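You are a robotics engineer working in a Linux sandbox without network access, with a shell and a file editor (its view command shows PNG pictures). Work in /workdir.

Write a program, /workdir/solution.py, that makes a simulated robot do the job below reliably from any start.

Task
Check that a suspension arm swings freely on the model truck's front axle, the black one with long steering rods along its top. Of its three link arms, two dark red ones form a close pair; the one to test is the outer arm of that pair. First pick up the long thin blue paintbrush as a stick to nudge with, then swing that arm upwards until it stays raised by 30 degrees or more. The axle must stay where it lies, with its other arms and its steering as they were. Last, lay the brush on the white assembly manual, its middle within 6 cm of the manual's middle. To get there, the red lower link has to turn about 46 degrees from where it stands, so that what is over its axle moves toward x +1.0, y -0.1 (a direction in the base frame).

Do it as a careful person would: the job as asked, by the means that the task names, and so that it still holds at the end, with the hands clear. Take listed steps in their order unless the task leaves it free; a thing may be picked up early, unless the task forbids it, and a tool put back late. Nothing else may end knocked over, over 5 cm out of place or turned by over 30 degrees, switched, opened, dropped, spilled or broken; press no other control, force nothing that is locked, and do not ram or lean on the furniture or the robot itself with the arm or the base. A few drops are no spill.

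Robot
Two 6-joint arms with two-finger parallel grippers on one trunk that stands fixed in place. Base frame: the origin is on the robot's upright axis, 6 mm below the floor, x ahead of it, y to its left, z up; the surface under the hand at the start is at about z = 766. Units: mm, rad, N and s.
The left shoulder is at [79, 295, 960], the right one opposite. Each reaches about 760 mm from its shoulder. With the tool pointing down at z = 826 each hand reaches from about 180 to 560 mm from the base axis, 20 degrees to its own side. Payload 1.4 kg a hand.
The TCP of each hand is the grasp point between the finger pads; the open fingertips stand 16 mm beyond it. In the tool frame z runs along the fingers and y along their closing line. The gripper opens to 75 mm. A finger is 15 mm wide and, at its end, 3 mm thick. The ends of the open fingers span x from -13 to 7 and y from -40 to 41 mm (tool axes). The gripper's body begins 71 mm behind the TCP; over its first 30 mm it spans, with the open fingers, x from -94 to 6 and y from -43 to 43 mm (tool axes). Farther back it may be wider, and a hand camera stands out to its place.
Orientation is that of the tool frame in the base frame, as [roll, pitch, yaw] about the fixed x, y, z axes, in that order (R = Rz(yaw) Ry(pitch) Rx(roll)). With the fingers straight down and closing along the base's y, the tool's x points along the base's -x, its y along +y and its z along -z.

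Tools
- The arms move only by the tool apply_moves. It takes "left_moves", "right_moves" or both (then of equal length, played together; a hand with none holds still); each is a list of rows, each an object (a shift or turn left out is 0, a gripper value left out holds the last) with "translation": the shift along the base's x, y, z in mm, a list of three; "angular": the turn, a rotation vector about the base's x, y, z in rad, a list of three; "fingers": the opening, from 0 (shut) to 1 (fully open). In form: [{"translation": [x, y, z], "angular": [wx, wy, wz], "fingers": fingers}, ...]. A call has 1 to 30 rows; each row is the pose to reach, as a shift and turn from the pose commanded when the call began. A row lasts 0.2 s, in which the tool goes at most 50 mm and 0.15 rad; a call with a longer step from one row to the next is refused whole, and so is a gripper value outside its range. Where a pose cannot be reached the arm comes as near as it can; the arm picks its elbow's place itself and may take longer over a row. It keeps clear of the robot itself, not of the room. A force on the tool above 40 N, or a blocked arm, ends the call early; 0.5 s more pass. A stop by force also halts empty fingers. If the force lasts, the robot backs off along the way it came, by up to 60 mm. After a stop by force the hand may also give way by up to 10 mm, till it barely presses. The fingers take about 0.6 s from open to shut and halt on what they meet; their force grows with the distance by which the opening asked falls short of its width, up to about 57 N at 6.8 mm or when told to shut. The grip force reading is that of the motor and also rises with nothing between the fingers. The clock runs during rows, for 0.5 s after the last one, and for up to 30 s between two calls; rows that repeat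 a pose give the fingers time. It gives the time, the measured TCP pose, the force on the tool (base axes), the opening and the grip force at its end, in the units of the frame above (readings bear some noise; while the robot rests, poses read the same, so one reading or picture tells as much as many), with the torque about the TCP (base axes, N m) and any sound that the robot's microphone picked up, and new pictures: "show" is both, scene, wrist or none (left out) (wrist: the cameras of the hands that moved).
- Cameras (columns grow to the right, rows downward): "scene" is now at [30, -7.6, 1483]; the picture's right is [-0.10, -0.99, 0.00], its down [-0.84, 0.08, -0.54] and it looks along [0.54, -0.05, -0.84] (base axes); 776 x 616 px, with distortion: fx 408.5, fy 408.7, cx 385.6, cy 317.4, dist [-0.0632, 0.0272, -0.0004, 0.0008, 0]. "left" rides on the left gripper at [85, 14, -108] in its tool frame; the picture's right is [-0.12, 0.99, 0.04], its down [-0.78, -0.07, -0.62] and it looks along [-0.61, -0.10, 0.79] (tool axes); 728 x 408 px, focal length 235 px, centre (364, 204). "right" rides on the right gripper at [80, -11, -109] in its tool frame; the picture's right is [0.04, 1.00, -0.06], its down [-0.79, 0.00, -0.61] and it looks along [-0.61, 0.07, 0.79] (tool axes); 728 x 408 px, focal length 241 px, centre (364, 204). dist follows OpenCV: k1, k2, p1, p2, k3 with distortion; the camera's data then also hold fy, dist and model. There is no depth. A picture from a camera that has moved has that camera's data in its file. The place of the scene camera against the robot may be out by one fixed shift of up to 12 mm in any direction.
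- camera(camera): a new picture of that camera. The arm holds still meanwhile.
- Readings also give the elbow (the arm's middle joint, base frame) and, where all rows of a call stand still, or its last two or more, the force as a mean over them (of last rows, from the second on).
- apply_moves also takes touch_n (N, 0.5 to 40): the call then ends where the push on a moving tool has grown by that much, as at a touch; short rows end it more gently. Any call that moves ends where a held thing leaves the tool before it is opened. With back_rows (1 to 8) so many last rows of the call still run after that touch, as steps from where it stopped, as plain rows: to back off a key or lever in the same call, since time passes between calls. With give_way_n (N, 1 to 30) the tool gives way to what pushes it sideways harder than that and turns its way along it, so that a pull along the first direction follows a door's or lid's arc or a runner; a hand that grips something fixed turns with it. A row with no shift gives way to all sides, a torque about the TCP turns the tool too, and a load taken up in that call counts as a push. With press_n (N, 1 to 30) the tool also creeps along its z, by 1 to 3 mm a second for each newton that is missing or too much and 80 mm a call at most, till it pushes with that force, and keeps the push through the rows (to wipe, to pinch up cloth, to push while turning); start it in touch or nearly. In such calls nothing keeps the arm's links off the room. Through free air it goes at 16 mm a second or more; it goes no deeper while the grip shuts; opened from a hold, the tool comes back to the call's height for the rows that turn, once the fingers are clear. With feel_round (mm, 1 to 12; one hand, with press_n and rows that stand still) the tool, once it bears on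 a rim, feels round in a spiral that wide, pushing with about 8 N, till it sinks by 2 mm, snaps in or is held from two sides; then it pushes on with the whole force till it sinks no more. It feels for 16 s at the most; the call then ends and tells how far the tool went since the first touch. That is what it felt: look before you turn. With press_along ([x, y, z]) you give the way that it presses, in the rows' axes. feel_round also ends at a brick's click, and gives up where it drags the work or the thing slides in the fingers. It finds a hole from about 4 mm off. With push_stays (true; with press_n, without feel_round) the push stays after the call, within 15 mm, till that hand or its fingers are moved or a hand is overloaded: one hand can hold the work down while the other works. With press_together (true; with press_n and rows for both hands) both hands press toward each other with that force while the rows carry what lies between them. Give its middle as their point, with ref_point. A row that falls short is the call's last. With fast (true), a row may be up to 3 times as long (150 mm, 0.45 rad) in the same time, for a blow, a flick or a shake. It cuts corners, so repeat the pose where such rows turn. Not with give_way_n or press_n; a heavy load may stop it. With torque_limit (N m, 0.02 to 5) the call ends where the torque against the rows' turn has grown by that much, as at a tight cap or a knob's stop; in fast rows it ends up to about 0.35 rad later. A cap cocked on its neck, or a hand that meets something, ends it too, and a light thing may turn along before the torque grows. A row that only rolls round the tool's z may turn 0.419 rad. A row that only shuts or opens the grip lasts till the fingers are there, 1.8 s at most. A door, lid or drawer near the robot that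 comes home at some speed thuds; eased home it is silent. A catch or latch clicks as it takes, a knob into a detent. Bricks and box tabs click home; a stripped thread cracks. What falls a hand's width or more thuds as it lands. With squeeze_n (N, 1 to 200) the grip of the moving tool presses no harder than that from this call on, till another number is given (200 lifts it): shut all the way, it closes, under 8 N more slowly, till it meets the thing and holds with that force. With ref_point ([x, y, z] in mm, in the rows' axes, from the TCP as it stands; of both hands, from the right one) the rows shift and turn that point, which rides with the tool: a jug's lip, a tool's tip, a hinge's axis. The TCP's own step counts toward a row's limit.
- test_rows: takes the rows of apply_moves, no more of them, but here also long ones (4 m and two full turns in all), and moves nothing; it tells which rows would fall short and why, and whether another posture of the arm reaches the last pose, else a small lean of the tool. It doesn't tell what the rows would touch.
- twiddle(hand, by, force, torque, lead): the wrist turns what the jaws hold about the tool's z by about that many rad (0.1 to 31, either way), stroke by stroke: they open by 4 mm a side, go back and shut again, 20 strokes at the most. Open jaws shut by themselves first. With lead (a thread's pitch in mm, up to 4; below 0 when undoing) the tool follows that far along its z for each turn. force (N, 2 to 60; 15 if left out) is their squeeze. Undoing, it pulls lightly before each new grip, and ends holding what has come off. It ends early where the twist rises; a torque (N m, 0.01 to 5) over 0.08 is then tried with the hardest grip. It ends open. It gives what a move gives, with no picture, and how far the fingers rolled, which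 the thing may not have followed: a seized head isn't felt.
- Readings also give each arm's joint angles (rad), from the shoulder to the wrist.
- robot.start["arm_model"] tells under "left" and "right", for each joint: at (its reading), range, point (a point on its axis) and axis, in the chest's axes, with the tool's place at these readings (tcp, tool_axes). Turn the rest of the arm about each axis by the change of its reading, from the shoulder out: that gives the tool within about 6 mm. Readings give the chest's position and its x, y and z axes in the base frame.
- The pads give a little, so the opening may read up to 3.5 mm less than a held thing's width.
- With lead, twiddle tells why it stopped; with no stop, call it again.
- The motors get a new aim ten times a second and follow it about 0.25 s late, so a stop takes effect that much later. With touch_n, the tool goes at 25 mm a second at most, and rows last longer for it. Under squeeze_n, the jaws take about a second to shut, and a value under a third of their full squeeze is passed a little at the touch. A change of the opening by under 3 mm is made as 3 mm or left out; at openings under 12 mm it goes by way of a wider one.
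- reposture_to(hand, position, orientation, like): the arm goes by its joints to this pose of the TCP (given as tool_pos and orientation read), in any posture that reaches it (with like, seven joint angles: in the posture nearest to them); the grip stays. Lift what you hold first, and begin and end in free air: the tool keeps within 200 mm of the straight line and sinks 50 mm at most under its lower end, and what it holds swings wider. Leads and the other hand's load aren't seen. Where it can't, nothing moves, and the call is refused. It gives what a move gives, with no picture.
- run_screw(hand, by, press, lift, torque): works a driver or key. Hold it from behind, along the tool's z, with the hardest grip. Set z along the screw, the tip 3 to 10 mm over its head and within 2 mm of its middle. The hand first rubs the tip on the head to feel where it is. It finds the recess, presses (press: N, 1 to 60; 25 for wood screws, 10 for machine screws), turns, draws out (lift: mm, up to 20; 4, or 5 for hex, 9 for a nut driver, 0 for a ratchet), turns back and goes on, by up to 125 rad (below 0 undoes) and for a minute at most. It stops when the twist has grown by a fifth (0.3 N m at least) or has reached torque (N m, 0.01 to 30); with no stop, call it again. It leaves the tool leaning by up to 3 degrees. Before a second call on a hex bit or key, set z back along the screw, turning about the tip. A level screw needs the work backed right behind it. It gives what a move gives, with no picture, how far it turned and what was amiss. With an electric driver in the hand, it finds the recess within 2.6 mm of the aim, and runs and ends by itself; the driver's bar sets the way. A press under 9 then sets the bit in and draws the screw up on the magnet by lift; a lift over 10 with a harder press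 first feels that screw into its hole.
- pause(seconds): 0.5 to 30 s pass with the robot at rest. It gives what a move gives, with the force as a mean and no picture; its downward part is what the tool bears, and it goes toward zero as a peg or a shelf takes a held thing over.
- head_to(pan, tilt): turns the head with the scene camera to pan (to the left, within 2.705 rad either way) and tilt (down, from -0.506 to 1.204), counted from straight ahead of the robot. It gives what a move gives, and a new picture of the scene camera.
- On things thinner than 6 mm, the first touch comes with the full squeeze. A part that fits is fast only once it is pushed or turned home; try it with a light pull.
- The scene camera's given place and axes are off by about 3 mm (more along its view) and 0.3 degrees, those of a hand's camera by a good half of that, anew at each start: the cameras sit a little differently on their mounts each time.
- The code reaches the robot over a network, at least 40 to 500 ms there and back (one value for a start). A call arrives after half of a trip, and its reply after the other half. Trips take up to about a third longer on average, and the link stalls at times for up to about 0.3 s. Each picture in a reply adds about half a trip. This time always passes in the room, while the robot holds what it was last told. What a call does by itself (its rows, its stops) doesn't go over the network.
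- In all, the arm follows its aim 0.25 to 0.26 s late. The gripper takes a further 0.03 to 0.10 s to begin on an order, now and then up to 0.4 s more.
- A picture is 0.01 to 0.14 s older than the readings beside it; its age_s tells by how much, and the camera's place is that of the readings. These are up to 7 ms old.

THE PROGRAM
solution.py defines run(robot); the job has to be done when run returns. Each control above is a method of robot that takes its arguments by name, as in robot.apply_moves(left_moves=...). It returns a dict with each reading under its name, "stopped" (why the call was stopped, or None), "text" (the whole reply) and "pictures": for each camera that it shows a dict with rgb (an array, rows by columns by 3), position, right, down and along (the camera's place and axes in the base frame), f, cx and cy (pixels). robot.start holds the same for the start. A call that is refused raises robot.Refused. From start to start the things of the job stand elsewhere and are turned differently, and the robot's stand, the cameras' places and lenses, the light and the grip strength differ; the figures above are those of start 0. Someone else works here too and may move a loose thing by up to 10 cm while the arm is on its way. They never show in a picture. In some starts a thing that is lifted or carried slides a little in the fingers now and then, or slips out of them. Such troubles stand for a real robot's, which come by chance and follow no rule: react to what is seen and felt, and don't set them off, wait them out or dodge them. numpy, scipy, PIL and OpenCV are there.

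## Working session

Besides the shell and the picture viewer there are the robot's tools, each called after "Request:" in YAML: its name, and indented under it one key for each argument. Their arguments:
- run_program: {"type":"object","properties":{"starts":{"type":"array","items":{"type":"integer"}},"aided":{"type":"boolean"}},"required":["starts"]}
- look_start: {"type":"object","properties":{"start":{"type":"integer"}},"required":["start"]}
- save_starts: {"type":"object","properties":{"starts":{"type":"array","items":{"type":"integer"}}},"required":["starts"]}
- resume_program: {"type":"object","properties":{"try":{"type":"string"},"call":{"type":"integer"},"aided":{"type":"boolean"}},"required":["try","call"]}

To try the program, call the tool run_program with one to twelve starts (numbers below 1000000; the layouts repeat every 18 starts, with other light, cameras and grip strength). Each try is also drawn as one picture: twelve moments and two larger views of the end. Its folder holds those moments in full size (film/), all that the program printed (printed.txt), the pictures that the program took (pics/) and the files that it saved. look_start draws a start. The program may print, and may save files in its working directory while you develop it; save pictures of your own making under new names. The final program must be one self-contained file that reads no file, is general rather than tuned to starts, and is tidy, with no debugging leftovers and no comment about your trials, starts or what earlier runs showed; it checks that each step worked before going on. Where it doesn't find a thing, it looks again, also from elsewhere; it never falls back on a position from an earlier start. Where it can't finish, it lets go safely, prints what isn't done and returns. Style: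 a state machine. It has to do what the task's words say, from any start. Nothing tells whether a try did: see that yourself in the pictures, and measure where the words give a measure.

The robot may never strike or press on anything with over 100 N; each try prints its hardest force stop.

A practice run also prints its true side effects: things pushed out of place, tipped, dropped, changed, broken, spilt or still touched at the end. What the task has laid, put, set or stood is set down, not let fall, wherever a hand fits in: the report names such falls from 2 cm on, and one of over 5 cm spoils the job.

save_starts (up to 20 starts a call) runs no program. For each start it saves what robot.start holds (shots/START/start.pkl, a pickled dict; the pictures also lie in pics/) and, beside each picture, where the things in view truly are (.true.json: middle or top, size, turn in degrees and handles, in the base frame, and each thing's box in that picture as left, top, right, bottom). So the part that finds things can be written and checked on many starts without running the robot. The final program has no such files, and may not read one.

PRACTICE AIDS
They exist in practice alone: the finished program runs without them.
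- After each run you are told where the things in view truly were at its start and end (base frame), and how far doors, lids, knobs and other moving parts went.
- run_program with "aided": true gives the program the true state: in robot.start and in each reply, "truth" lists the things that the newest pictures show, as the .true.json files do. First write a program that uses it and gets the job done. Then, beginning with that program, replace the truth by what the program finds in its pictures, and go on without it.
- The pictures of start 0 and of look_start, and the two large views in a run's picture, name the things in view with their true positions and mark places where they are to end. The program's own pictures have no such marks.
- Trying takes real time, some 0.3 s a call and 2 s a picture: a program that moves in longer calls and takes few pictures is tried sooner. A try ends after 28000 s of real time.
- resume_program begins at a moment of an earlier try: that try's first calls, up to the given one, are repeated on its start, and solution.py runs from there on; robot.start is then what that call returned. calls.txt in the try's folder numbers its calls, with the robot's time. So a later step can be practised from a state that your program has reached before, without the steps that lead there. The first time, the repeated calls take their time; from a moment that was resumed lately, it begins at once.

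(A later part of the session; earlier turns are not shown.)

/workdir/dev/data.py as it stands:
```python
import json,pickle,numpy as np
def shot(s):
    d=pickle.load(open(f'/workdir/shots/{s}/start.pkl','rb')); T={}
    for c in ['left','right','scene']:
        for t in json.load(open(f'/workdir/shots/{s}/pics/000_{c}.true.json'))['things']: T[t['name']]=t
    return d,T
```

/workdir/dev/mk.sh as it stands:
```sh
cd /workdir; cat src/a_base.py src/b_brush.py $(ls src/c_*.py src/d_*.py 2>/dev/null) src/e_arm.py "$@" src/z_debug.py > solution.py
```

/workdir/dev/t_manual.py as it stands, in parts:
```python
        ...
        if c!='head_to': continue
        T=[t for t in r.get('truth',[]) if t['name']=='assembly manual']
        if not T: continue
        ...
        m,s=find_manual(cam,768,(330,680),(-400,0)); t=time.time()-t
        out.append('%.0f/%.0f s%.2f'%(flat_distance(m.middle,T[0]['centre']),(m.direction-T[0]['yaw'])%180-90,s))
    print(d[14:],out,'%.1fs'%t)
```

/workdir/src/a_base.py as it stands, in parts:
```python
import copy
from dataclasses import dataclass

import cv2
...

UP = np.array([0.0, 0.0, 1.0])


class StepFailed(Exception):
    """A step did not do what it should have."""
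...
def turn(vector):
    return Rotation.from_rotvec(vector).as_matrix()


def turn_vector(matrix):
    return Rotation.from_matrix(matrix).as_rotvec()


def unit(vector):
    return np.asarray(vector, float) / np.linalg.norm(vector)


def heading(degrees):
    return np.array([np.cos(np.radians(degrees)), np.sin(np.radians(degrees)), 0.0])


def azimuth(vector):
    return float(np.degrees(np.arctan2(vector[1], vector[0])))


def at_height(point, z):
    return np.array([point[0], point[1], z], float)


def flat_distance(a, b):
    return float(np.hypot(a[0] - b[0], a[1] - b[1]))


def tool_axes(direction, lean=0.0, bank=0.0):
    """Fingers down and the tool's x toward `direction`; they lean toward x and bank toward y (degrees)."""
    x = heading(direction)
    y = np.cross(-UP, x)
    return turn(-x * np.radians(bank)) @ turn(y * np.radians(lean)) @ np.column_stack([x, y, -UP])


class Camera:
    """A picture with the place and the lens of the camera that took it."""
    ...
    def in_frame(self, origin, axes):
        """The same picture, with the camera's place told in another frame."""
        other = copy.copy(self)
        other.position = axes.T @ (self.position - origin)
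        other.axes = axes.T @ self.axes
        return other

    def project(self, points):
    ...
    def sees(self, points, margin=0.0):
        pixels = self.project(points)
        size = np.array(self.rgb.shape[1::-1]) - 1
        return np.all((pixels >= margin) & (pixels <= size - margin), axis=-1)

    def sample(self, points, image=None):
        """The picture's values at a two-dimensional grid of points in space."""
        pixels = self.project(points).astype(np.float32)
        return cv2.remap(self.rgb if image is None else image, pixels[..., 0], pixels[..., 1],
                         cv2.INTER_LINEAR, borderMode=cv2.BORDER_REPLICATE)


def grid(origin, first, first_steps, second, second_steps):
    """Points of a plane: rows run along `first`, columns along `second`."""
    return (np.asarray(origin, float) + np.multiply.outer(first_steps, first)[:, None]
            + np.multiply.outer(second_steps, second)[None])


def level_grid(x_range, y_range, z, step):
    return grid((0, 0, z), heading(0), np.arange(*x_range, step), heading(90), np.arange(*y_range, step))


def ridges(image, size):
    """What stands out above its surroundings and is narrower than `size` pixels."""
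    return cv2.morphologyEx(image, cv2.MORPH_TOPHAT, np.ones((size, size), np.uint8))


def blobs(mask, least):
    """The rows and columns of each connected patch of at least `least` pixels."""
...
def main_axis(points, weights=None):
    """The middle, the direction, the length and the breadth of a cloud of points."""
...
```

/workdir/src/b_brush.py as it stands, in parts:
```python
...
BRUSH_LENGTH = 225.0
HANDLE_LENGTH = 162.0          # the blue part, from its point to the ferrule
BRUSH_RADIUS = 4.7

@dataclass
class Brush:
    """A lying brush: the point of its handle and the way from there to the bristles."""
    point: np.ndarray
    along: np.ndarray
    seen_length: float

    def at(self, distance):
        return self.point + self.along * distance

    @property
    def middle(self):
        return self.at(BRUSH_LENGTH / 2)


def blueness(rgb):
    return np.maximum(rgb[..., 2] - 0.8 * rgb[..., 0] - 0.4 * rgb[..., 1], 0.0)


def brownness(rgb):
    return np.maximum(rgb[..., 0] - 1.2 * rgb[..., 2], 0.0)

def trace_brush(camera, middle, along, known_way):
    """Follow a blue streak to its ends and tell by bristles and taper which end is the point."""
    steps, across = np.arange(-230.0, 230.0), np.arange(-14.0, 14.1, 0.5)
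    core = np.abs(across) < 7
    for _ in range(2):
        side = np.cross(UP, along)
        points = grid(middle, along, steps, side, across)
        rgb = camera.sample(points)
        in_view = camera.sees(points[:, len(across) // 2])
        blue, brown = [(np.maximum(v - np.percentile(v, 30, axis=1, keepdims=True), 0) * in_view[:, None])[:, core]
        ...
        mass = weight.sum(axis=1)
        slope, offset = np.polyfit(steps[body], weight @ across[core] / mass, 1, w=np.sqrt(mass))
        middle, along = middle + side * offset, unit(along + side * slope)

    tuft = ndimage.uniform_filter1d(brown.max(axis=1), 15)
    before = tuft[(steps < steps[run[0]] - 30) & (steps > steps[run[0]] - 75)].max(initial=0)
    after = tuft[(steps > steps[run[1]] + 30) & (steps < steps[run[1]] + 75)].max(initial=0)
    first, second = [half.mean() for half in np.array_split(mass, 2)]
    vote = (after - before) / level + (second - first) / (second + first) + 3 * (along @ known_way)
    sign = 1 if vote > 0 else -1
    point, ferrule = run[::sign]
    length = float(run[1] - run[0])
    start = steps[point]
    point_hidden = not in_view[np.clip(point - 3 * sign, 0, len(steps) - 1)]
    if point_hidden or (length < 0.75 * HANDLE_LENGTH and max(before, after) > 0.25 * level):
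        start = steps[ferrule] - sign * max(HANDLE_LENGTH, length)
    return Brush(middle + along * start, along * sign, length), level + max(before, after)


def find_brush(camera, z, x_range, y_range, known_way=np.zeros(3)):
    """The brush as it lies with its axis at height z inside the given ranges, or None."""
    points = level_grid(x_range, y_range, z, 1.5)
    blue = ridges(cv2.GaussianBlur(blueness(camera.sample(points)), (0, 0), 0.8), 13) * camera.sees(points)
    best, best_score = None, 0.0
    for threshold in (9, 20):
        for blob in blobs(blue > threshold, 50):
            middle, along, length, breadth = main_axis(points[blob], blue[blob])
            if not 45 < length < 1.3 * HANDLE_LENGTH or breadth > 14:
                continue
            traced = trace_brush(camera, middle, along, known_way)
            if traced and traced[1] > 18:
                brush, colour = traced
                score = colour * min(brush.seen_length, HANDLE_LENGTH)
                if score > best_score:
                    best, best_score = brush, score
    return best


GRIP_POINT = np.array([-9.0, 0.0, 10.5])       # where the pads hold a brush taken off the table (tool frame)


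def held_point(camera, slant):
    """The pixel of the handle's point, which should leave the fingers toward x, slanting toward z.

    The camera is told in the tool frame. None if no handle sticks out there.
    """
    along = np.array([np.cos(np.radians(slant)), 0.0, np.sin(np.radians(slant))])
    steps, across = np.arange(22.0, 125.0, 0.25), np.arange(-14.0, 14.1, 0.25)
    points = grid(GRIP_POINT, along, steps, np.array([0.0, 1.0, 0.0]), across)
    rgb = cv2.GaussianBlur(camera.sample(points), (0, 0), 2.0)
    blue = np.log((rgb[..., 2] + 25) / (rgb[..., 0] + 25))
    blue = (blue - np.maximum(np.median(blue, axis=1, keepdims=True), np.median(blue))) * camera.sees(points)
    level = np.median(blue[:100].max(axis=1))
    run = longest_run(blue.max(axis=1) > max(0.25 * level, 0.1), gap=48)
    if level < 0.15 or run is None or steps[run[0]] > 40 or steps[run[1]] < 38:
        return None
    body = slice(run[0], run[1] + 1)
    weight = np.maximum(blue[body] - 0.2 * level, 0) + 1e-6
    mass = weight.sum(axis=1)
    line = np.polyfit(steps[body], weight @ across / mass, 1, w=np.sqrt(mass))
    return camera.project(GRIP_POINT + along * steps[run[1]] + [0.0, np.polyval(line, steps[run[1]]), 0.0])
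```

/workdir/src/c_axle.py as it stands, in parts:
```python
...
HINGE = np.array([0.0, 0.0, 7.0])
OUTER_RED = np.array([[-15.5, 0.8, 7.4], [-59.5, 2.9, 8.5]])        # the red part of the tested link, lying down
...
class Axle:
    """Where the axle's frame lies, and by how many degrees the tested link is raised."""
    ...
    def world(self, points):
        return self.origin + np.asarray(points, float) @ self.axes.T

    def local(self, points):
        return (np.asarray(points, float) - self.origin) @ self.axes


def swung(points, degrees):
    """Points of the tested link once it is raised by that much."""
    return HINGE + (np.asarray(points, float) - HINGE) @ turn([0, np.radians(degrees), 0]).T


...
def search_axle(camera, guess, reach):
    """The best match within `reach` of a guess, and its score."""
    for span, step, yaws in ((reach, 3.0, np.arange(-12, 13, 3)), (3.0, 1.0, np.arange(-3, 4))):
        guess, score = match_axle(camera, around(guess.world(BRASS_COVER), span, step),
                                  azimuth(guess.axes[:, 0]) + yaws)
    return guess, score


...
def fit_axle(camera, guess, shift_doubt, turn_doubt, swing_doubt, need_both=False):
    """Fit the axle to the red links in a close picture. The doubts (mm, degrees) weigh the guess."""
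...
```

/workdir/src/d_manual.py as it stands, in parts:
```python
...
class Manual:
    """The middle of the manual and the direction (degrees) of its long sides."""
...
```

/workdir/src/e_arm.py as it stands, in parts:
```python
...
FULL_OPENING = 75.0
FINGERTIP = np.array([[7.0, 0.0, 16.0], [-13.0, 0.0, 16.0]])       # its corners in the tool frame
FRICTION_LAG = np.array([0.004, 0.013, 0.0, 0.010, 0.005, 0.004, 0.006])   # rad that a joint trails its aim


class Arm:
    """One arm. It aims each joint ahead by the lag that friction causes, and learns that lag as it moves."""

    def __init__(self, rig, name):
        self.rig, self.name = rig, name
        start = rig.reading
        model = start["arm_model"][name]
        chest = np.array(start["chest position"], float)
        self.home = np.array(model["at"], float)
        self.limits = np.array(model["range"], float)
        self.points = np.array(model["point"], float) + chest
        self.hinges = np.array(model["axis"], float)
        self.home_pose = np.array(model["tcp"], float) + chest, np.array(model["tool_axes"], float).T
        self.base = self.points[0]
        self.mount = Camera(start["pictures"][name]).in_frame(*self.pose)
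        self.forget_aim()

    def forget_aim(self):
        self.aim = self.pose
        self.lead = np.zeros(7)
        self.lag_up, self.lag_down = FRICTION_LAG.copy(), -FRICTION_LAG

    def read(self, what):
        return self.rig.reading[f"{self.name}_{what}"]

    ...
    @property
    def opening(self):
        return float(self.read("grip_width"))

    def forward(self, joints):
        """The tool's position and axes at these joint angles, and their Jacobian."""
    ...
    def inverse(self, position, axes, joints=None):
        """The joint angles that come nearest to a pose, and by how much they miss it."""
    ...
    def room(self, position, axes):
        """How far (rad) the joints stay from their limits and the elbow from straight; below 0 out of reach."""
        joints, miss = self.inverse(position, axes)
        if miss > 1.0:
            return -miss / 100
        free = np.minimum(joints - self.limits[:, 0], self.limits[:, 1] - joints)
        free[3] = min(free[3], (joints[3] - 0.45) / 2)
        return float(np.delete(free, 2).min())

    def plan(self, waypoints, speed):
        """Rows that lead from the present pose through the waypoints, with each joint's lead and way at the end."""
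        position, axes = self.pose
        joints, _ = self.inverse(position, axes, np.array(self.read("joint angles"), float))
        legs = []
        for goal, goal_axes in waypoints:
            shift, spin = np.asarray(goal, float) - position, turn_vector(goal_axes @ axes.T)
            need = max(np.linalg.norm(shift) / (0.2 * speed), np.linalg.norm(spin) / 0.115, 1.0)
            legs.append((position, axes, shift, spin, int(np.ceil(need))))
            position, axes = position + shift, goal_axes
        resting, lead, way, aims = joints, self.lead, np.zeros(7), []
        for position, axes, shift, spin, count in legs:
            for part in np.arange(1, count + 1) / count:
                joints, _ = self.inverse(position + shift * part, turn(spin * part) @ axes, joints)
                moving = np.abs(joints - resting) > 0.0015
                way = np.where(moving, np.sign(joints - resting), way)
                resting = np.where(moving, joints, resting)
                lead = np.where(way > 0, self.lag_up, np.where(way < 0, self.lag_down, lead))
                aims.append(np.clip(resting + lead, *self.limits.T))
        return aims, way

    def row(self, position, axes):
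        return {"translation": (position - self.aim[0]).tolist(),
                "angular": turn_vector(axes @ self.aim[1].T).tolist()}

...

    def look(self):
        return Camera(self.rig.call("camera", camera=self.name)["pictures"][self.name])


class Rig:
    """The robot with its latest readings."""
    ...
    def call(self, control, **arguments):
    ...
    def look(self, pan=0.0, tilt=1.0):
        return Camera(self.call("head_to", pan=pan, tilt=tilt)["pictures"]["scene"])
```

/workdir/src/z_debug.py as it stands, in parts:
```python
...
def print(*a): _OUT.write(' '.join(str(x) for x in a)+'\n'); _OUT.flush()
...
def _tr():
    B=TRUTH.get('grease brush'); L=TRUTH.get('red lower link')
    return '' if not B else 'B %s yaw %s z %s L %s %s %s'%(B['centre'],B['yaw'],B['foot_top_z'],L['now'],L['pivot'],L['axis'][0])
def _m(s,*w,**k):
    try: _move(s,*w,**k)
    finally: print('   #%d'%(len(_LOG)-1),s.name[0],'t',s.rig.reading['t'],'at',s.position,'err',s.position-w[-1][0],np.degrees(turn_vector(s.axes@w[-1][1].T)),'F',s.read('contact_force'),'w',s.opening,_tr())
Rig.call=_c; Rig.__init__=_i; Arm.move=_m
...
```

```bash
cd /workdir && python - <<'E'
p='src/b_brush.py'; s=open(p).read()
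a=s.index("@dataclass"); b=s.index("def blueness")
s=s[:a]+'''@dataclass
class Brush:
    """A lying brush: the point of its handle and the way from there to the bristles."""
    point: np.ndarray
    along: np.ndarray

    @classmethod
    def centred(cls, middle, pointing):
        """The brush with its middle at a place and its point toward a direction (degrees)."""
        return cls(at_height(middle, 0) + heading(pointing) * BRUSH_LENGTH / 2, -heading(pointing))

    def at(self, distance):
        return self.point + self.along * distance

    @property
    def middle(self):
        return self.at(BRUSH_LENGTH / 2)


'''+s[b:]
s=s.replace('''def trace_brush(camera, middle, along, known_way):
    """Follow a blue streak to its ends and tell by bristles and taper which end is the point."""''',
'''def trace_brush(camera, middle, along, expected):
    """Follow a blue streak to its ends. Gives the brush and a score, or None if the streak is no brush."""''')
a=s.index("    vote = (after - before)"); b=s.index("GRIP_POINT =")
s=s[:a]+'''    vote = (after - before) / level + (second - first) / (second + first)
    ends = middle + np.outer(steps[list(run)], along)
    if expected is not None:
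        if flat_distance(ends.mean(axis=0), expected.middle) > 170 or abs(along @ expected.along) < 0.6:
            return None
        vote = along @ expected.along
    elif max(before, after) < 0.2 * level and ends[:, 0].min() > STAND_FRONT + 100:
        return None
    sign = 1 if vote > 0 else -1

    # The robot's own parts hide things from the picture's lower edge up, so the upper end is the one to trust.
    point, ferrule = run[::sign]
    starts = {point: steps[point], ferrule: steps[ferrule] - sign * HANDLE_LENGTH}
    upper, lower = np.array(run)[np.argsort(camera.project(ends)[:, 1])]
    if in_view[max(upper - 3, 0):upper + 4].all():
        start = starts[upper]
    elif expected is not None:
        start = np.clip((expected.point - middle) @ along, *sorted(starts.values()))
    else:
        start = starts[lower]
    colour = level + max(before, after)
    if colour < 18:
        return None
    return Brush(middle + along * start, along * sign), colour * min(run[1] - run[0], HANDLE_LENGTH)


def find_brush(camera, z, x_range, y_range, expected=None):
    """The brush as it lies with its axis at height z inside the given ranges, or None."""
    points = level_grid(x_range, y_range, z, 1.5)
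    blue = ridges(cv2.GaussianBlur(blueness(camera.sample(points)), (0, 0), 0.8), 13) * camera.sees(points)
    best, best_score = None, 0.0
    for threshold in (9, 20):
        for blob in blobs(blue > threshold, 50):
            middle, along, length, breadth = main_axis(points[blob], blue[blob])
            if 45 < length < 1.3 * HANDLE_LENGTH and breadth < 14:
                traced = trace_brush(camera, middle, along, expected)
                if traced and traced[1] > best_score:
                    best, best_score = traced
    return best


'''+s[b:]
open(p,'w').write(s)

p='src/a_base.py'; s=open(p).read()
s=s.replace("UP = np.array([0.0, 0.0, 1.0])\n","UP = np.array([0.0, 0.0, 1.0])\nSTAND_FRONT, STAND_TOP = 150.0, 870.0          # the box that the robot's arms stand on\n")
open(p,'w').write(s)

p='src/c_axle.py'; s=open(p).read()
s=s.rstrip('\n')+'''


def measure_axle(camera, guess):
    """The axle and its link's angle in a close picture of both red links, or None."""
    rough, score = search_axle(camera, guess, 45)
    if score < 1.0:
        return None
    for rough.raised in sorted(range(0, 56, 11), key=lambda angle: abs(angle - guess.raised)):
        lying = rough.raised == guess.raised == 0
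        seen = fit_axle(camera, rough, 12.0, 3.0, 1.0 if lying else 12.0, need_both=True)
        if seen is not None:
            return seen
    return None

'''
open(p,'w').write(s)

p='src/e_arm.py'; s=open(p).read()
s=s.replace('''FRICTION_LAG =''','''GRIPPER_BODY = np.array([[x, y, -71.0] for x in (6, -94) for y in (40, -40)])
TABLE_GUESS = 764.0                                                # until the hand has touched the table
FRICTION_LAG =''',1)
s=s.replace("        self.forget_aim()\n\n    def forget_aim","        self.table_z = TABLE_GUESS\n        self.forget_aim()\n\n    def forget_aim")
s=s.replace('''        joints, miss = self.inverse(position, axes)
        if miss > 1.0:
            return -miss / 100
''','''        for points, margin in ((GRIPPER_BODY, 23), (np.vstack([GRIP_POINT, self.mount.position]), 35)):
            x, _, z = (position + points @ axes.T).T
            if np.any((x < STAND_FRONT + margin) & (z < STAND_TOP + margin - 20)):
                return -1.0
        joints, miss = self.inverse(position, axes)
        if miss > 1.0:
            return -1.0
''')
s=s.replace('''                joints, _ = self.inverse(position + shift * part, turn(spin * part) @ axes, joints)
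''','''                joints, miss = self.inverse(position + shift * part, turn(spin * part) @ axes, joints)
                if miss > 25:
                    raise StepFailed(f"the way leads out of the {self.name} arm's reach")
''')
a=s.index("    def row(self"); b=s.index("    def look(self):")
s=s[:a]+'''    def rows(self, poses):
        """The poses as steps from the present aim."""
        return [{"translation": (position - self.aim[0]).tolist(),
                 "angular": turn_vector(axes @ self.aim[1].T).tolist()} for position, axes in poses]

    def send(self, rows, **options):
        stopped = self.rig.call("apply_moves", **{f"{self.name}_moves": rows}, **options)["stopped"]
        if stopped:
            self.forget_aim()
            raise StepFailed(f"the {self.name} arm was stopped: {stopped}")

    def move(self, *waypoints, speed=180.0, opening=None, touching=False):
        """Go through the waypoints (position, axes). `touching` says that something may hold the tool back."""
        aims, way = self.plan(waypoints, speed)
        poses = in_steps([self.aim] + [self.forward(joints)[:2] for joints in aims + aims[-1:]], 48.0, 0.145)
        for first in range(0, len(poses), 30):
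            part = poses[first:first + 30]
            rows = self.rows(part)
            if opening is not None:
                rows[0]["fingers"] = opening / FULL_OPENING
            self.send(rows)
            self.aim = part[-1]
        self.lead = np.clip(aims[-1] - self.inverse(*self.pose, aims[-1])[0], -0.03, 0.03)
        if touching:
            self.lead = np.clip(self.lead, self.lag_down, self.lag_up)
        elif np.linalg.norm(self.position - waypoints[-1][0]) > 25:
            raise StepFailed(f"the {self.name} arm does not get where it should")
        else:
            self.lag_up = np.where(way > 0, 0.3 * self.lag_up + 0.7 * self.lead, self.lag_up)
            self.lag_down = np.where(way < 0, 0.3 * self.lag_down + 0.7 * self.lead, self.lag_down)

    def rise(self, by, **options):
        self.move((self.position + by * UP, self.axes), **options)

    def grip(self, opening, squeeze=200.0):
        """Move only the fingers, and wait for them."""
        self.send([{"fingers": opening / FULL_OPENING}] * 4, squeeze_n=squeeze)

    def joint_way(self, start, goal):
        """Poses from one pose to another as the joints turn evenly, so that none runs into its limit."""
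        first, last = self.inverse(*start)[0], self.inverse(*goal)[0]
        count = int(np.abs(last - first).max() / 0.33) + 2
        return [self.forward(joints)[:2] for joints in np.linspace(first, last, count)]

    def travel(self, pose, opening=None):
        """Go to a pose at a height that clears the things on the table."""
        high = [(at_height(at, max(at[2], self.table_z + 130)), axes) for at, axes in (self.pose, pose)]
        self.move(*self.joint_way(*high), pose, opening=opening)

    def touch_down(self, position, axes):
        """Lower the hand past a pose till the fingertips bear on what is below, and tell its height."""
        for depth in range(12, 61, 12):
            self.move((position - depth * UP, axes), speed=40, touching=True)
            if self.position[2] > position[2] - depth + 7:
                return self.position[2] + (FINGERTIP @ self.axes[2]).min()
        raise StepFailed("the fingers do not meet the table")

'''+s[b:]
a=s.index("    def plan(self"); b=s.index("    def rows(self")
s=s[:a]+'''    def plan(self, waypoints, speed):
        """The joints' aims that lead through the waypoints, and which way each joint turns last."""
        joints, _ = self.inverse(*self.pose, np.array(self.read("joint angles"), float))
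        resting, lead, way, aims = joints, self.lead, np.zeros(7), []
        for pose in in_steps([self.pose, *waypoints], 0.2 * speed, 0.115):
            joints, miss = self.inverse(*pose, joints)
            if miss > 25:
                raise StepFailed(f"the way leads out of the {self.name} arm's reach")
            moving = np.abs(joints - resting) > 0.0015
            way = np.where(moving, np.sign(joints - resting), way)
            resting = np.where(moving, joints, resting)
            lead = np.where(way > 0, self.lag_up, np.where(way < 0, self.lag_down, lead))
            aims.append(np.clip(resting + lead, *self.limits.T))
        return aims, way

'''+s[b:]
s=s.replace('''class Arm:
''','''def in_steps(poses, length, angle):
    """The way from the first pose through the others, in steps of at most this length and angle."""
    result = []
    for (position, axes), (goal, goal_axes) in zip(poses, poses[1:]):
        shift, spin = np.asarray(goal, float) - position, turn_vector(goal_axes @ axes.T)
        count = int(np.ceil(max(np.linalg.norm(shift) / length, np.linalg.norm(spin) / angle, 1.0)))
        result += [(position + shift * part, turn(spin * part) @ axes) for part in np.arange(1, count + 1) / count]
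    return result


class Arm:
''')
open(p,'w').write(s)
E
cat > src/f_nudge.py <<'E'

# --------------------------------------------------------------------------- nudging the link

LEVER = 53.0                   # how far from the hinge the brush goes under the link
LINK_SIDE = 2.6                # the link's y there
OVERLAP = 5.5                  # how far the point goes past the link's middle
POINT_RADIUS = 1.5
RIM_HEIGHT = 23.0              # what the brush and the fingers clear beside the axle
ENTRY_SLOPE = 36.0
LIGHT_SQUEEZE = 18.0           # N; under it the brush pivots easily in the pads
RAISE_TO = 48.0


class BrushLost(StepFailed):
    """The brush is no longer held as it has to be."""


def cluttered(camera, axle, points):
    """Where something lies on the white mat about the axle, for a grid of points."""
    mat = np.percentile(camera.sample(level_grid((-40, 140), (-120, 60), 0, 6) + axle.origin).mean(axis=2), 80)
    return (camera.sample(points).mean(axis=2) < 0.4 * mat) & (axle.local(points)[..., 0] > -80)


def ways_in(camera, axle, stick_out):
    """Directions (axle frame) and slopes at which the brush clears what lies beside the link, the freest first."""
    spot = np.array([-LEVER, LINK_SIDE, 3.0])
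    steps = np.arange(16.0, stick_out + 36.0)
    ways = []
    for direction in range(240, 276, 5):
        lane = grid(spot, -heading(direction), steps, heading(direction + 90), np.arange(-6.0, 6.1, 2.0))
        taken = cluttered(camera, axle, axle.world(lane)).any(axis=1)
        free = steps[taken.argmax()] if taken.any() else steps[-1]
        slope = np.degrees(np.arctan2(RIM_HEIGHT, free + OVERLAP))
        if free < stick_out + 25:
            slope = max(slope, np.degrees(np.arcsin((RIM_HEIGHT + 7) / stick_out)))
        ways.append((free - 0.4 * abs(direction - 270), direction, float(np.clip(slope, 20, 33))))
    return [way[1:] for way in sorted(ways, reverse=True)]


class Nudge:
    """Guides the point of the held brush under the link and lifts it, by the hand's own camera.

    It keeps the tool's pose in the axle's frame: readings carry it along, pictures correct it. The brush
    pivots in the pads under a light push, so lowering the hand keeps its point down on the table.
    """

    def __init__(self, arm, axle, slant):
        self.arm, self.frame, self.raised = arm, axle.axes, axle.raised
        self.shift, self.twist = -at_height(axle.origin, arm.table_z) @ axle.axes, np.eye(3)
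        self.aim_axes = self.axes
        self.slant, self.stick_out, self.side = slant, 0.0, 0.0
        self.measure_point(self.picture())

    @property
    def position(self):
        return self.arm.position @ self.frame + self.shift

    @property
    def axes(self):
        return self.twist @ self.frame.T @ self.arm.axes

    @property
    def point(self):
        return self.position + self.axes @ self.point_in_tool(self.slant)

    @property
    def slope(self):
        return self.slant - np.degrees(np.arcsin(self.axes[2, 0]))

    def point_in_tool(self, slant):
        return GRIP_POINT + self.stick_out * slanting(slant) + [0.0, self.side, 0.0]

    def picture(self):
        """A new picture, with the camera told in the tool frame."""
        return self.arm.look().in_frame(*self.arm.pose)

    def from_axle(self, camera):
        return camera.in_frame(-self.axes.T @ self.position, self.axes.T)

    def measure_point(self, camera, near_link=False):
        """See how far the point sticks out, unless the link may be hiding it."""
        pixel = held_point(camera, self.slant)
        if pixel is None:
            raise BrushLost("the brush's point does not stick out of the fingers")
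        if near_link:
            view = self.from_axle(camera)
            rod = swung(OUTER_RED, self.raised)
            if abs(unit(np.cross(view.ray(pixel), rod[1] - rod[0])) @ (view.position - rod[0])) < 6:
                return
        normal, ray = slanting(self.slant + 90), camera.ray(pixel)
        point = camera.position + ray * ((GRIP_POINT - camera.position) @ normal) / (ray @ normal)
        self.stick_out, self.side = (point - GRIP_POINT) @ slanting(self.slant), point[1]
        if self.stick_out < 42 or not camera.sees(point + 4 * slanting(self.slant)):
            raise BrushLost("the brush has slid too far in the fingers")

    def accept(self, seen):
        self.shift = self.shift + seen.local(self.position) - self.position
        self.twist, self.raised = seen.axes.T @ self.twist, seen.raised

    def observe(self, swing=None):
        """Correct the pose by a picture; `swing` is the angle to which the link has presumably been moved."""
        camera = self.picture()
        guess = Axle(np.zeros(3), np.eye(3), self.raised if swing is None else swing)
        seen = fit_axle(self.from_axle(camera), guess, 2.0, 0.6, 0.1 if swing is None else 8.0)
        if seen is None:
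            raise StepFailed("the link is not where it should be")
        self.accept(seen)
        while self.point[2] < POINT_RADIUS and self.slant > -20:
            self.slant -= 0.2
        self.measure_point(camera, near_link=True)

    def pose(self, point, slope=None):
        """The arm's pose that brings the brush's point to a place; with `slope`, pressed down to that slope."""
        slant = self.slant if slope is None else slope + np.degrees(np.arcsin(self.aim_axes[2, 0]))
        position = np.asarray(point, float) - self.shift - self.aim_axes @ self.point_in_tool(slant)
        return self.frame @ position, self.frame @ self.twist.T @ self.aim_axes

    def go(self, *points, slope=None, speed=40.0):
        self.arm.move(*[self.pose(point, slope) for point in points], speed=speed, touching=slope is not None)
        if not self.arm.holding:
            raise BrushLost("the brush has slipped out of the fingers")

    def lookout(self):
        """Where the point is when the camera has both red links well in view."""
        point = np.array([-85.0, 0.0, 55.0 + 0.5 * max(self.raised, 0.0)])
        mount = self.arm.mount
        eye = point + self.aim_axes @ (mount.position - self.point_in_tool(self.slant))
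        ray = self.aim_axes @ mount.ray((mount.centre[0], 75))
        point[1] += -15 - (eye + ray * (15 - eye[2]) / ray[2])[1]
        return point

    def face(self, direction):
        """Take this direction for the brush, and tell whether the arm can work from it."""
        self.aim_axes = tool_axes(direction, self.slant - ENTRY_SLOPE)
        places = self.lookout(), (-LEVER, -OVERLAP, -20), (-30, -OVERLAP, 25)
        return all(self.arm.room(*self.pose(place)) > 0.06 for place in places)

    def survey(self):
        """From above, measure where the axle lies and how far the link is raised."""
        for offset in ((0, 0, 0), (-8, -15, 5), (-8, 20, 15), (-30, -25, 25)):
            place = self.lookout() + offset
            self.go(at_height(self.point, max(self.point[2], place[2])), place, speed=120)
            camera = self.picture()
            seen = measure_axle(self.from_axle(camera), Axle(np.zeros(3), np.eye(3), self.raised))
            if seen is not None:
                self.accept(seen)
                return camera
        raise StepFailed("the hand's camera does not find the red links")

    def slide_under(self, slope):
        """Set the point on the table beside the link and slide it under, as the hand sinks to the given slope."""
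        x = -LEVER * np.cos(np.radians(self.raised))
        self.go((x, LINK_SIDE + 18, self.point[2]), (x, LINK_SIDE + 10, 22), speed=80)
        self.observe()
        self.go((x, LINK_SIDE + 10, 9))
        self.arm.grip(0, LIGHT_SQUEEZE)
        self.observe()
        self.go((x, LINK_SIDE + 9, POINT_RADIUS), slope=slope + 3, speed=25)
        self.observe()
        self.go((x, LINK_SIDE + 2, POINT_RADIUS), slope=slope + 1, speed=20)
        self.observe()
        for _ in range(6):
            if -3.5 < self.point[1] - (LINK_SIDE - OVERLAP) < 1.5:
                return self.arm.grip(0)
            self.go((x, LINK_SIDE - OVERLAP - 0.5, POINT_RADIUS), slope=min(slope, self.slope), speed=15)
            self.observe()
        raise StepFailed("the brush does not get under the link")

    def lift(self):
        """Carry the link up along its arc, a stretch at a time."""
        start = self.raised

        def under_link(angle):
            return (-LEVER * np.cos(np.radians(max(angle, start))), LINK_SIDE - OVERLAP - 0.5,
                    POINT_RADIUS + LEVER * np.sin(np.radians(angle)))

        angle = 0.0
        for _ in range(8):
            ahead = RAISE_TO - (self.raised if angle > start else angle)
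            if ahead < 2:
                return
            goal = angle + np.clip(0.7 * ahead, 2.0, 15.0)
            self.go(*[under_link(step) for step in np.linspace(angle, goal, 4)[1:]], speed=25)
            self.observe(swing=max(self.raised + goal - max(angle, start), start))
            angle = goal
            if self.raised < angle - 12:
                raise StepFailed("the link does not follow the brush")

    def withdraw(self):
        """Draw the point out sideways, so that it can rise without touching the link, and rise."""
        x, y, z = self.point
        clear = self.lookout()[2]
        if z < clear - 10:
            beside = (x, max(y, LINK_SIDE + 16), max(z, 3.0))
            self.arm.move(self.pose(beside), speed=30, touching=True)
            self.arm.move(self.pose(at_height(beside, clear)), speed=80)

    def attempt(self, slope):
        """Slide under the link and lift it once. The point always ends clear of the link."""
        try:
            self.slide_under(slope)
            self.lift()
        finally:
            if self.arm.holding:
                self.arm.grip(0)
                self.withdraw()

E
cat > src/g_job.py <<'E'

# --------------------------------------------------------------------------- taking and carrying the brush

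LANE_X = 285.0                 # the middle of the bare strip of table between the robot and the mat
LANE_Y = {"left": (20.0, 260.0), "right": (-260.0, -20.0)}
MAT_X = 420.0                  # beyond this, things stand on the table
LOOK_HEIGHT, HOVER_HEIGHT, CARRY_HEIGHT = 70.0, 28.0, 30.0


@dataclass(frozen=True)
class Grasp:
    """How a hand holds the brush: how far from the point, whether the tool's x faces the point, and its tilt."""
    arm: Arm
    distance: float
    faces_point: bool
    lean: float = 0.0
    bank: float = 0.0

    def pose(self, brush, height):
        """The tool's pose over a lying brush, with its lowest fingertip `height` above the table."""
        axes = tool_axes(azimuth(-brush.along if self.faces_point else brush.along), self.lean, self.bank)
        z = self.arm.table_z + height - (FINGERTIP @ axes[2]).min()
        return at_height(brush.at(self.distance) - axes @ GRIP_POINT, z), axes

    @property
    def middle(self):
        """The brush's middle in the tool frame."""
        return GRIP_POINT + slanting(self.lean) * (self.distance - BRUSH_LENGTH / 2) * (1 if self.faces_point else -1)

    def in_lane(self, position, axes):
        """This pose, shifted so that the brush is over the bare strip, where it can be turned freely."""
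        x, y, _ = position + axes @ self.middle
        return position + [LANE_X - x, np.clip(y, *LANE_Y[self.arm.name]) - y, 0.0], axes

    def reaches(self, brush, margin=0.08):
        poses = self.pose(brush, -12), self.pose(brush, LOOK_HEIGHT), self.in_lane(*self.pose(brush, CARRY_HEIGHT))
        return all(self.arm.room(*pose) > margin for pose in poses)

    def hangs_over_things(self, brush):
        position, axes = self.pose(brush, 0)
        x, _, z = (position + np.vstack([GRIPPER_BODY, self.arm.mount.position]) @ axes.T).T
        return np.any((x > MAT_X) & (z < self.arm.table_z + 80))

    def carry(self, pose):
        """Carry the brush low over the table to a pose."""
        ends = self.in_lane(*self.arm.pose), self.in_lane(*pose)
        way = [axes for _, axes in self.arm.joint_way(*ends)]
        middles = np.linspace(*[position + axes @ self.middle for position, axes in ends], len(way))
        self.arm.move(*[(middle - axes @ self.middle, axes) for middle, axes in zip(middles, way)], pose, speed=140)

    def first_place(self, places):
        """The first of these places where the brush can be laid, and the grasp rolled about the brush for it."""
        for place in places:
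            for bank in (0, 12, -12, 24, -24):
                grasp = replace(self, bank=bank)
                if grasp.reaches(place):
                    return grasp, place
        return None


def stick_grasp(arm, brush, margin=0.08):
    """The grasp that leaves as much of the point sticking out as the hand's camera sees, or None."""
    for lean in (22, 15):
        distance = max([52] + [d for d in range(52, 84)
                               if arm.mount.sees(GRIP_POINT + slanting(lean - 8) * (d + 17), 4)])
        grasp = Grasp(arm, distance, True, lean)
        if grasp.reaches(brush, margin) and not grasp.hangs_over_things(brush):
            return grasp
    return None


def carrying_grasps(arms):
    """All grasps for carrying, each with how awkward it is."""
    tilts = itertools.product((0, 15, -15, 30, -30), (0, 10, -10, 18, -18, 26, -26))
    for (rank, arm), distance, faces_point, (lean, bank) in itertools.product(
            enumerate(arms), (118, 100, 140, 80, 160, 62, 182, 45, 30), (True, False), tilts):
        awkward = 0.3 * rank + abs(distance - 118) / 40 + abs(lean) / 20 + (bank / 12) ** 2
        yield Grasp(arm, distance, faces_point, lean, bank), awkward


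def places_for_stick(arm):
    """Places from which this hand can take the brush as a stick."""
    places = [Brush.centred((LANE_X, y), pointing) for y in (140, 70)
              for pointing in sorted(range(40, 260, 10), key=lambda pointing: abs(pointing - 110))]
    return [place for place in places if stick_grasp(arm, place, 0.2)]


def places_between_hands():
    return [Brush.centred((LANE_X, 10), pointing) for pointing in (100, 260, 280, 80, 130, 230, 310, 50, 180, 0)]


def places_on_manual(arm, manual):
    """Places on the manual, from its very middle and along its length to a little nearer to the arm."""
    nearer = unit(at_height(arm.base - manual.middle, 0))
    options = sorted(itertools.product((0, 15, 30), range(-90, 90, 15)), key=lambda o: o[0] + abs(o[1]) / 4)
    return [Brush.centred(manual.middle + nearer * shift, manual.direction + skew + flip)
            for shift, skew in options for flip in (0, 180)]


# --------------------------------------------------------------------------- the job

BRUSH_ZONE = (120, 720), (-520, 620)
AXLE_ZONE = (200, 1000), (-400, 700)
MANUAL_ZONE = (330, 680), (-400, 0)
PARKED = {"left": (np.array([270.0, 470.0, 980.0]), tool_axes(205)),
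          "right": (np.array([270.0, -470.0, 980.0]), tool_axes(155))}
HEAD_POSES = (0.0, 1.0), (0.3, 0.9), (-0.3, 0.9), (0.0, 0.7)
SEARCH_POSES = (("left", (290, 120, 910), 80), ("right", (290, -120, 910), 280),
                ("left", (380, 330, 930), 180), ("right", (380, -250, 930), 180))
RAISED_WELL, RAISED_ENOUGH = 42.0, 34.0        # degrees; the job asks for 30
LAID_WELL = 42.0                               # mm; the job allows 60
MOST_FAILURES, MOST_PICKS = 14, 20


class Job:
    """The state machine. Each state is a method that returns the next one, or raises StepFailed."""

    def __init__(self, robot):
        self.rig = Rig(robot)
        self.left, self.right = self.rig.left, self.rig.right
        self.scene = self.axle = self.manual = self.brush = None
        self.raised = 0.0          # the link's angle as last measured
        self.lookout = None        # the left hand's pose from which it was measured
        self.grasp = None          # the grasp in use
        self.places = None         # where the brush is to be laid; None while it serves as a stick
        self.laid = False
        self.failures = self.picks = 0

    def run(self):
        state = self.look_round
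        while state is not None:
            try:
                state = state()
            except StepFailed as failure:
                print(f"{state.__name__}: {failure}")
                self.failures += 1
                state = self.recover if self.failures < MOST_FAILURES else self.give_up

    # ---- looking

    def park(self):
        for arm in (self.left, self.right):
            if np.linalg.norm(arm.position - PARKED[arm.name][0]) > 25:
                arm.travel(PARKED[arm.name])

    def views(self):
        """The latest picture of the scene, then others from elsewhere."""
        yield self.scene
        for head in HEAD_POSES[1:]:
            yield self.rig.look(*head)
        for name, position, direction in SEARCH_POSES:
            arm = getattr(self, name)
            arm.travel((np.array(position, float), tool_axes(direction)), FULL_OPENING)
            camera = arm.look()
            self.park()
            yield camera

    def search(self, what, find, height, zone):
        for camera in self.views():
            found = find(camera, (self.left.table_z + self.right.table_z) / 2 + height, *zone)
            if found is not None:
                return found
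        raise StepFailed(f"the {what} is nowhere to be seen")

    def crowding(self, distance):
        """How much of the fingers' room beside the brush, so far from its point, other things take up."""
        beside = np.r_[-30:-10:3, 12:31:3]
        points = grid(self.brush.at(distance), self.brush.along, np.arange(-18, 19, 3),
                      np.cross(UP, self.brush.along), beside)
        return float(cluttered(self.scene, self.axle, points).mean())

    # ---- states

    def look_round(self):
        self.park()
        self.scene = self.rig.look(*HEAD_POSES[0])
        self.axle = self.search("axle", find_axle, 0.0, AXLE_ZONE)
        self.brush = self.search("brush", find_brush, BRUSH_RADIUS, BRUSH_ZONE)
        self.laid = False
        if self.raised < RAISED_ENOUGH:
            return self.plan_nudge
        self.manual = self.search("manual", find_manual, BRUSH_RADIUS, MANUAL_ZONE)
        self.laid = flat_distance(self.brush.middle, self.manual.middle) < LAID_WELL
        return self.check_link if self.laid else self.plan_laying

    def plan_nudge(self):
        self.grasp, self.places = stick_grasp(self.left, self.brush), None
        if self.grasp is not None and self.crowding(self.grasp.distance) < 0.02:
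            return self.pick_up
        places = places_for_stick(self.left)
        return self.plan_move({self.left: places, self.right: places + places_between_hands()})

    def plan_laying(self):
        return self.plan_move({self.right: places_on_manual(self.right, self.manual) + places_between_hands(),
                               self.left: places_between_hands()})

    def plan_move(self, places):
        """Choose the soundest grasp with which a hand can bring the brush to one of its places."""
        crowding = functools.cache(self.crowding)
        for grasp, _ in sorted(carrying_grasps(places), key=lambda g: g[1] + 12 * crowding(g[0].distance)):
            if not grasp.hangs_over_things(self.brush) and grasp.reaches(self.brush):
                if grasp.first_place(places[grasp.arm]):
                    self.grasp, self.places = grasp, places[grasp.arm]
                    return self.pick_up
        raise StepFailed("neither hand reaches the brush")

    def pick_up(self):
        self.picks += 1
        if self.picks > MOST_PICKS:
            return self.give_up
        arm = self.grasp.arm
        self.straddle()
        arm.grip(0)
        if arm.holding:
            arm.rise(CARRY_HEIGHT, speed=50, touching=True)
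        if not arm.holding:
            arm.grip(30)
            raise StepFailed("the fingers have not caught the brush")
        return self.raise_link if self.places is None else self.put_down

    def straddle(self):
        """Bring the open fingers down on both sides of the brush, looking again at each height."""
        grasp, arm = self.grasp, self.grasp.arm
        heights = [LOOK_HEIGHT, HOVER_HEIGHT + (20 if self.crowding(grasp.distance) > 0.1 else 0), 0.0]
        level, ground = 0, arm.table_z
        arm.travel(grasp.pose(self.brush, LOOK_HEIGHT), opening=36)
        for _ in range(12):
            seen = find_brush(arm.look(), ground + BRUSH_RADIUS, *BRUSH_ZONE, self.brush)
            if seen is None or not grasp.reaches(seen, 0.01):
                raise StepFailed("the brush is not within this grasp's reach")
            self.brush = seen
            position, axes = grasp.pose(seen, heights[level])
            miss = np.abs(np.array([seen.along, np.cross(UP, seen.along)]) @ (position - arm.position))
            skew = np.degrees(np.linalg.norm(turn_vector(axes @ arm.axes.T)))
            near = miss[0] < (6 if self.places is None else 12) and miss[1] < 7 and skew < 8
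            if level == 2 and near:
                arm.table_z = ground
                return arm.rise(-8, touching=True)
            if level == 1 and near:
                level, ground = 2, arm.touch_down(*grasp.pose(seen, 0))
            else:
                if level == 2:
                    arm.rise(heights[1], speed=80, touching=True)
                level = 0 if miss.max() > 30 else 1
                arm.move(grasp.pose(seen, heights[level]), speed=100)
        raise StepFailed("the fingers do not come to stand beside the brush")

    def raise_link(self):
        self.axle.raised = self.raised
        nudge = Nudge(self.left, self.axle, self.grasp.lean)
        slope = next((slope for direction, slope in ways_in(self.scene, self.axle, nudge.stick_out)
                      if nudge.face(direction)), None)
        if slope is None:
            raise StepFailed("the left hand does not reach the link")
        self.grasp.carry(nudge.pose(nudge.lookout()))
        try:
            for attempts_left in (3, 2, 1, 0):
                camera = nudge.survey()
                self.raised, self.lookout = nudge.raised, self.left.pose
                if self.raised >= RAISED_WELL or not attempts_left:
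                    break
                nudge.measure_point(camera)
                try:
                    nudge.attempt(slope)
                except StepFailed as failure:
                    if isinstance(failure, BrushLost) or not self.left.holding:
                        raise
                    print(f"raise_link: {failure}")
        finally:
            self.grasp = replace(self.grasp, distance=nudge.stick_out, lean=nudge.slant)
        if self.raised < RAISED_ENOUGH:
            raise StepFailed("the link is not raised enough")
        self.places = places_between_hands()
        return self.put_down

    def put_down(self):
        found = self.grasp.first_place(self.places)
        if found is None:
            raise StepFailed("there is no place within reach to lay the brush")
        grasp, place = found
        grasp.carry(grasp.pose(place, CARRY_HEIGHT))
        if not grasp.arm.holding:
            raise StepFailed("the brush has slipped out of the fingers")
        self.let_go(grasp.arm, grasp.pose(place, 4))
        return self.look_round

    @staticmethod
    def let_go(arm, pose):
        """Set the brush down by touch, ease off, open the fingers and rise."""
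        arm.touch_down(*pose)
        arm.rise(1.0, touching=True)
        arm.grip(24)
        arm.rise(60, speed=80)

    def check_link(self):
        self.left.travel(self.lookout, opening=FULL_OPENING)
        guess = Axle(at_height(self.axle.origin, self.left.table_z), self.axle.axes, self.raised)
        seen = measure_axle(self.left.look(), guess)
        self.park()
        if seen is None:
            raise StepFailed("the hand's camera does not find the red links")
        self.raised = seen.raised
        if self.raised < RAISED_ENOUGH - 2:
            return self.look_round
        print(f"Done: the arm stays raised by {self.raised:.0f} degrees, and the brush lies "
              f"{flat_distance(self.brush.middle, self.manual.middle):.0f} mm from the manual's middle.")
        return None

    def recover(self):
        """Lay down what is held, bring the hands up, and start afresh from what is seen."""
        for arm in (self.left, self.right):
            if arm.position[2] < arm.table_z + 50:
                arm.rise(arm.table_z + 55 - arm.position[2], speed=60, touching=True)
        if self.grasp is not None and self.grasp.arm.holding:
            self.places = places_between_hands()
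            return self.put_down
        return self.look_round

    def give_up(self):
        try:
            for arm in (self.left, self.right):
                if arm.holding:
                    position, axes = self.grasp.in_lane(*arm.pose)
                    arm.move((position, axes), speed=80)
                    self.let_go(arm, (at_height(position, arm.table_z + 25), axes))
            self.park()
        except StepFailed as failure:
            print(f"give_up: {failure}")
        if self.raised < RAISED_ENOUGH:
            print("Not done: the outer red arm is not raised by 30 degrees.")
        if not self.laid:
            print("Not done: the brush does not lie on the manual.")
        return None


def run(robot):
    Job(robot).run()
E
python - <<'E'
p='/workdir/src/a_base.py'; s=open(p).read()
s=s.replace("import copy\nfrom dataclasses import dataclass\n",'''"""Raise the outer red link of the front axle with the paintbrush, then lay the brush on the manual.

The left hand takes the brush near its point, slides the point under the link and lifts it, guided by the
hand's camera. It lays the brush down between the arms, and the right hand takes it on to the manual.
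A brush that lies badly for the hand that needs it is first laid down better. `Job` is the state machine.
Lengths are in mm.
"""

import copy
import functools
import itertools
from dataclasses import dataclass, replace
''')
s=s.replace('''def azimuth(vector):''','''def slanting(degrees):
    """The tool's x, turned toward its z."""
    return heading(degrees)[[0, 2, 1]]


def azimuth(vector):''')
open(p,'w').write(s)
p='/workdir/src/b_brush.py'; s=open(p).read()
s=s.replace("along = np.array([np.cos(np.radians(slant)), 0.0, np.sin(np.radians(slant))])","along = slanting(slant)")
open(p,'w').write(s)
p='/workdir/src/e_arm.py'; s=open(p).read()
s=s.replace('''    def opening(self):
        return float(self.read("grip_width"))
''','''    def holding(self):
        """Whether the fingers stand as far apart as the brush is thick."""
        return 1.2 < self.read("grip_width") < 13
''')
open(p,'w').write(s)
p='/workdir/src/z_debug.py'; s=open(p).read()
s=s.replace("s.opening","s.read('grip_width'),s.read('grip_force')")
s+='''
def _state(name):
    f=getattr(Job,name)
    @functools.wraps(f)
    def g(s,*a,**k):
        G=s.grasp
        print('STATE',name,*([G.arm.name,'d%.0f'%G.distance,G.faces_point,'lean %.0f'%G.lean,G.bank,'stick' if s.places is None else '','brush',s.brush.middle,'%.0f'%azimuth(s.brush.along)] if name=='pick_up' else []))
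        return f(s,*a,**k)
    setattr(Job,name,g)
for _n in 'look_round pick_up raise_link put_down check_link recover give_up'.split(): _state(_n)
'''
open(p,'w').write(s)
E
bash dev/mk.sh src/f_nudge.py src/g_job.py; cat dev/t_brush.py; python -m pyflakes solution.py 2>&1 | head
```

```text
import sys,time; sys.path.insert(0,'dev')
from data import *
for f in ('a_base','b_brush'): exec(open(f'src/{f}.py').read())
np.set_printoptions(precision=0,suppress=True)
for s in range(58):
    d,T=shot(s); B=T['grease brush']; u=heading(B['yaw']); pt=B['centre']-112.5*u; out=[]
    for c in ('scene','left','right'):
        cam=Camera(d['pictures'][c]); t=time.time(); b=find_brush(cam,B['centre'][2],(60,720),(-520,620))
        vis=cam.sees(pt+u*np.arange(158)[:,None]).sum()
        out.append(f'{vis:3d}:'+('None'.ljust(18) if b is None else '%3d %4d %4d %4d'%(b.seen_length,(b.point-pt)@u,(b.point-pt)@np.cross(UP,u),(azimuth(b.along)-B['yaw']+180)%360-180)))
    print(s,*out,sep=' | ')
print(time.time()-t)
python3.13: No module named pyflakes
```

```bash
cd /workdir && cat > dev/t_plan.py <<'E'
import sys,time; sys.path.insert(0,'dev')
from data import *
for f in ('a_base','b_brush','c_axle','d_manual','e_arm','f_nudge','g_job'): exec(open(f'src/{f}.py').read())
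class R: pass
def G(g): return '%s d%d %d l%d b%d'%(g.arm.name[0],g.distance,g.faces_point,g.lean,g.bank)
def P(J):
    g,p=J.grasp.first_place(J.places); J.brush=p; return '%s ->b%d (%d,%d) %d'%(G(J.grasp),g.bank,*p.middle[:2],azimuth(-p.along)%360)
for s in range(18):
    d,T=shot(s); r=R(); r.start=d; J=Job(r); B=T['grease brush']; K=T['red lower link']; M=T['assembly manual']
    J.scene=Camera(d['pictures']['scene']); J.axle=Axle(np.array(K['pivot'])-HINGE,turn(-UP*np.arcsin(K['axis'][0])))
    J.crowding=lambda d:0
    b=find_brush(J.scene,768,*BRUSH_ZONE)
    out=['-' if b is None else '%.0f/%.0f'%(flat_distance(b.middle,B['centre']),(azimuth(b.along)-B['yaw']+180)%360-180)]
    J.brush=Brush.centred(B['centre'],B['yaw']+180); t=time.time()
    J.plan_nudge()
    if J.places: out.append(P(J)); J.plan_nudge()
    out.append(G(J.grasp))
    n=Nudge.__new__(Nudge); n.picture=lambda:0; n.measure_point=lambda c:0; n.__init__(J.left,J.axle,J.grasp.lean); n.stick_out=J.grasp.distance
    ok=[a for a in range(240,276,5) if n.face(a)]; out.append('ways %s'%(ok and (ok[0],ok[-1]),))
    J.grasp=replace(J.grasp,lean=7); J.places=places_between_hands(); out.append(P(J).split('>')[1])
    J.manual=Manual(np.array(M['centre']),M['yaw']+90); J.plan_laying(); out.append(P(J)+' off %d'%flat_distance(J.brush.middle,M['centre']))
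    print(s,*out,'%.1fs'%(time.time()-t),sep=' | ')
E
python dev/t_plan.py
```

```text
0 | 6/0 | l d118 1 l0 b0 ->b0 (285,140) 110 | l d83 1 l22 b0 | ways (240, 275) | b0 (285,10) 100 | r d118 0 l0 b0 ->b0 (487,-194) 353 off 0 | 0.2s
1 | 12/-0 | r d118 0 l0 b0 ->b-12 (285,140) 110 | l d66 1 l22 b0 | ways (240, 275) | b0 (285,10) 100 | r d118 0 l0 b0 ->b0 (418,-288) 265 off 0 | 0.2s
2 | 2/0 | l d57 1 l22 b0 | ways (240, 275) | b0 (285,10) 100 | r d118 0 l0 b0 ->b0 (464,-162) 91 off 0 | 0.0s
3 | 11/-1 | l d118 0 l0 b0 ->b24 (285,140) 90 | l d76 1 l22 b0 | ways (240, 275) | b0 (285,10) 100 | r d118 0 l0 b0 ->b0 (537,-153) 278 off 0 | 0.4s
4 | 66/-1 | l d118 0 l0 b0 ->b24 (285,140) 90 | l d82 1 l22 b0 | ways (240, 275) | b0 (285,10) 100 | r d118 0 l0 b0 ->b0 (471,-293) 4 off 0 | 0.4s
5 | 9/0 | l d74 1 l22 b0 | ways (240, 275) | b0 (285,10) 100 | r d118 0 l0 b0 ->b0 (534,-254) 355 off 0 | 0.1s
6 | 33/-2 | l d118 1 l0 b0 ->b0 (285,140) 110 | l d77 1 l22 b0 | ways (240, 275) | b0 (285,10) 100 | r d118 0 l0 b0 ->b-24 (582,-114) 95 off 0 | 0.3s
7 | 9/-1 | l d62 0 l0 b-10 ->b24 (285,140) 100 | l d83 1 l22 b0 | ways (240, 275) | b0 (285,10) 100 | r d118 0 l0 b0 ->b12 (537,-230) 356 off 0 | 0.4s
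8 | 13/0 | l d70 1 l22 b0 | ways (240, 275) | b0 (285,10) 100 | r d118 0 l0 b0 ->b0 (488,-201) 343 off 0 | 0.0s
9 | 8/1 | l d76 1 l15 b0 | ways (240, 275) | b0 (285,10) 100 | r d118 0 l0 b0 ->b0 (547,-231) 86 off 0 | 0.0s
10 | 100/-0 | l d118 0 l0 b0 ->b24 (285,140) 90 | l d62 1 l22 b0 | ways (240, 275) | b0 (285,10) 100 | r d118 0 l0 b0 ->b24 (558,-195) 353 off 0 | 0.6s
11 | 16/1 | l d118 0 l0 b0 ->b24 (285,140) 90 | l d75 1 l22 b0 | ways (240, 275) | b0 (285,10) 100 | r d118 0 l0 b0 ->b24 (581,-216) 335 off 0 | 0.8s
12 | 4/0 | l d118 0 l0 b0 ->b24 (285,140) 90 | l d72 1 l22 b0 | ways (240, 275) | b0 (285,10) 100 | r d118 0 l0 b0 ->b0 (460,-185) 9 off 0 | 0.4s
13 | 100/-1 | l d118 0 l15 b0 ->b0 (285,140) 90 | l d68 1 l22 b0 | ways (240, 275) | b0 (285,10) 100 | r d118 0 l0 b0 ->b0 (455,-276) 347 off 0 | 0.4s
14 | 5/0 | l d79 1 l15 b0 | ways (240, 275) | b0 (285,10) 100 | r d118 0 l0 b0 ->b0 (473,-259) 1 off 0 | 0.0s
15 | 7/-1 | l d118 0 l0 b0 ->b24 (285,140) 90 | l d66 1 l22 b0 | ways (240, 275) | b0 (285,10) 100 | r d118 0 l0 b0 ->b0 (481,-218) 8 off 0 | 0.4s
16 | 2/0 | l d70 1 l22 b0 | ways (240, 275) | b0 (285,10) 100 | r d118 0 l0 b0 ->b0 (467,-267) 358 off 0 | 0.1s
17 | 7/1 | l d76 1 l15 b0 | ways (240, 275) | b0 (285,10) 100 | r d118 0 l0 b0 ->b0 (519,-239) 92 off 0 | 0.0s
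```

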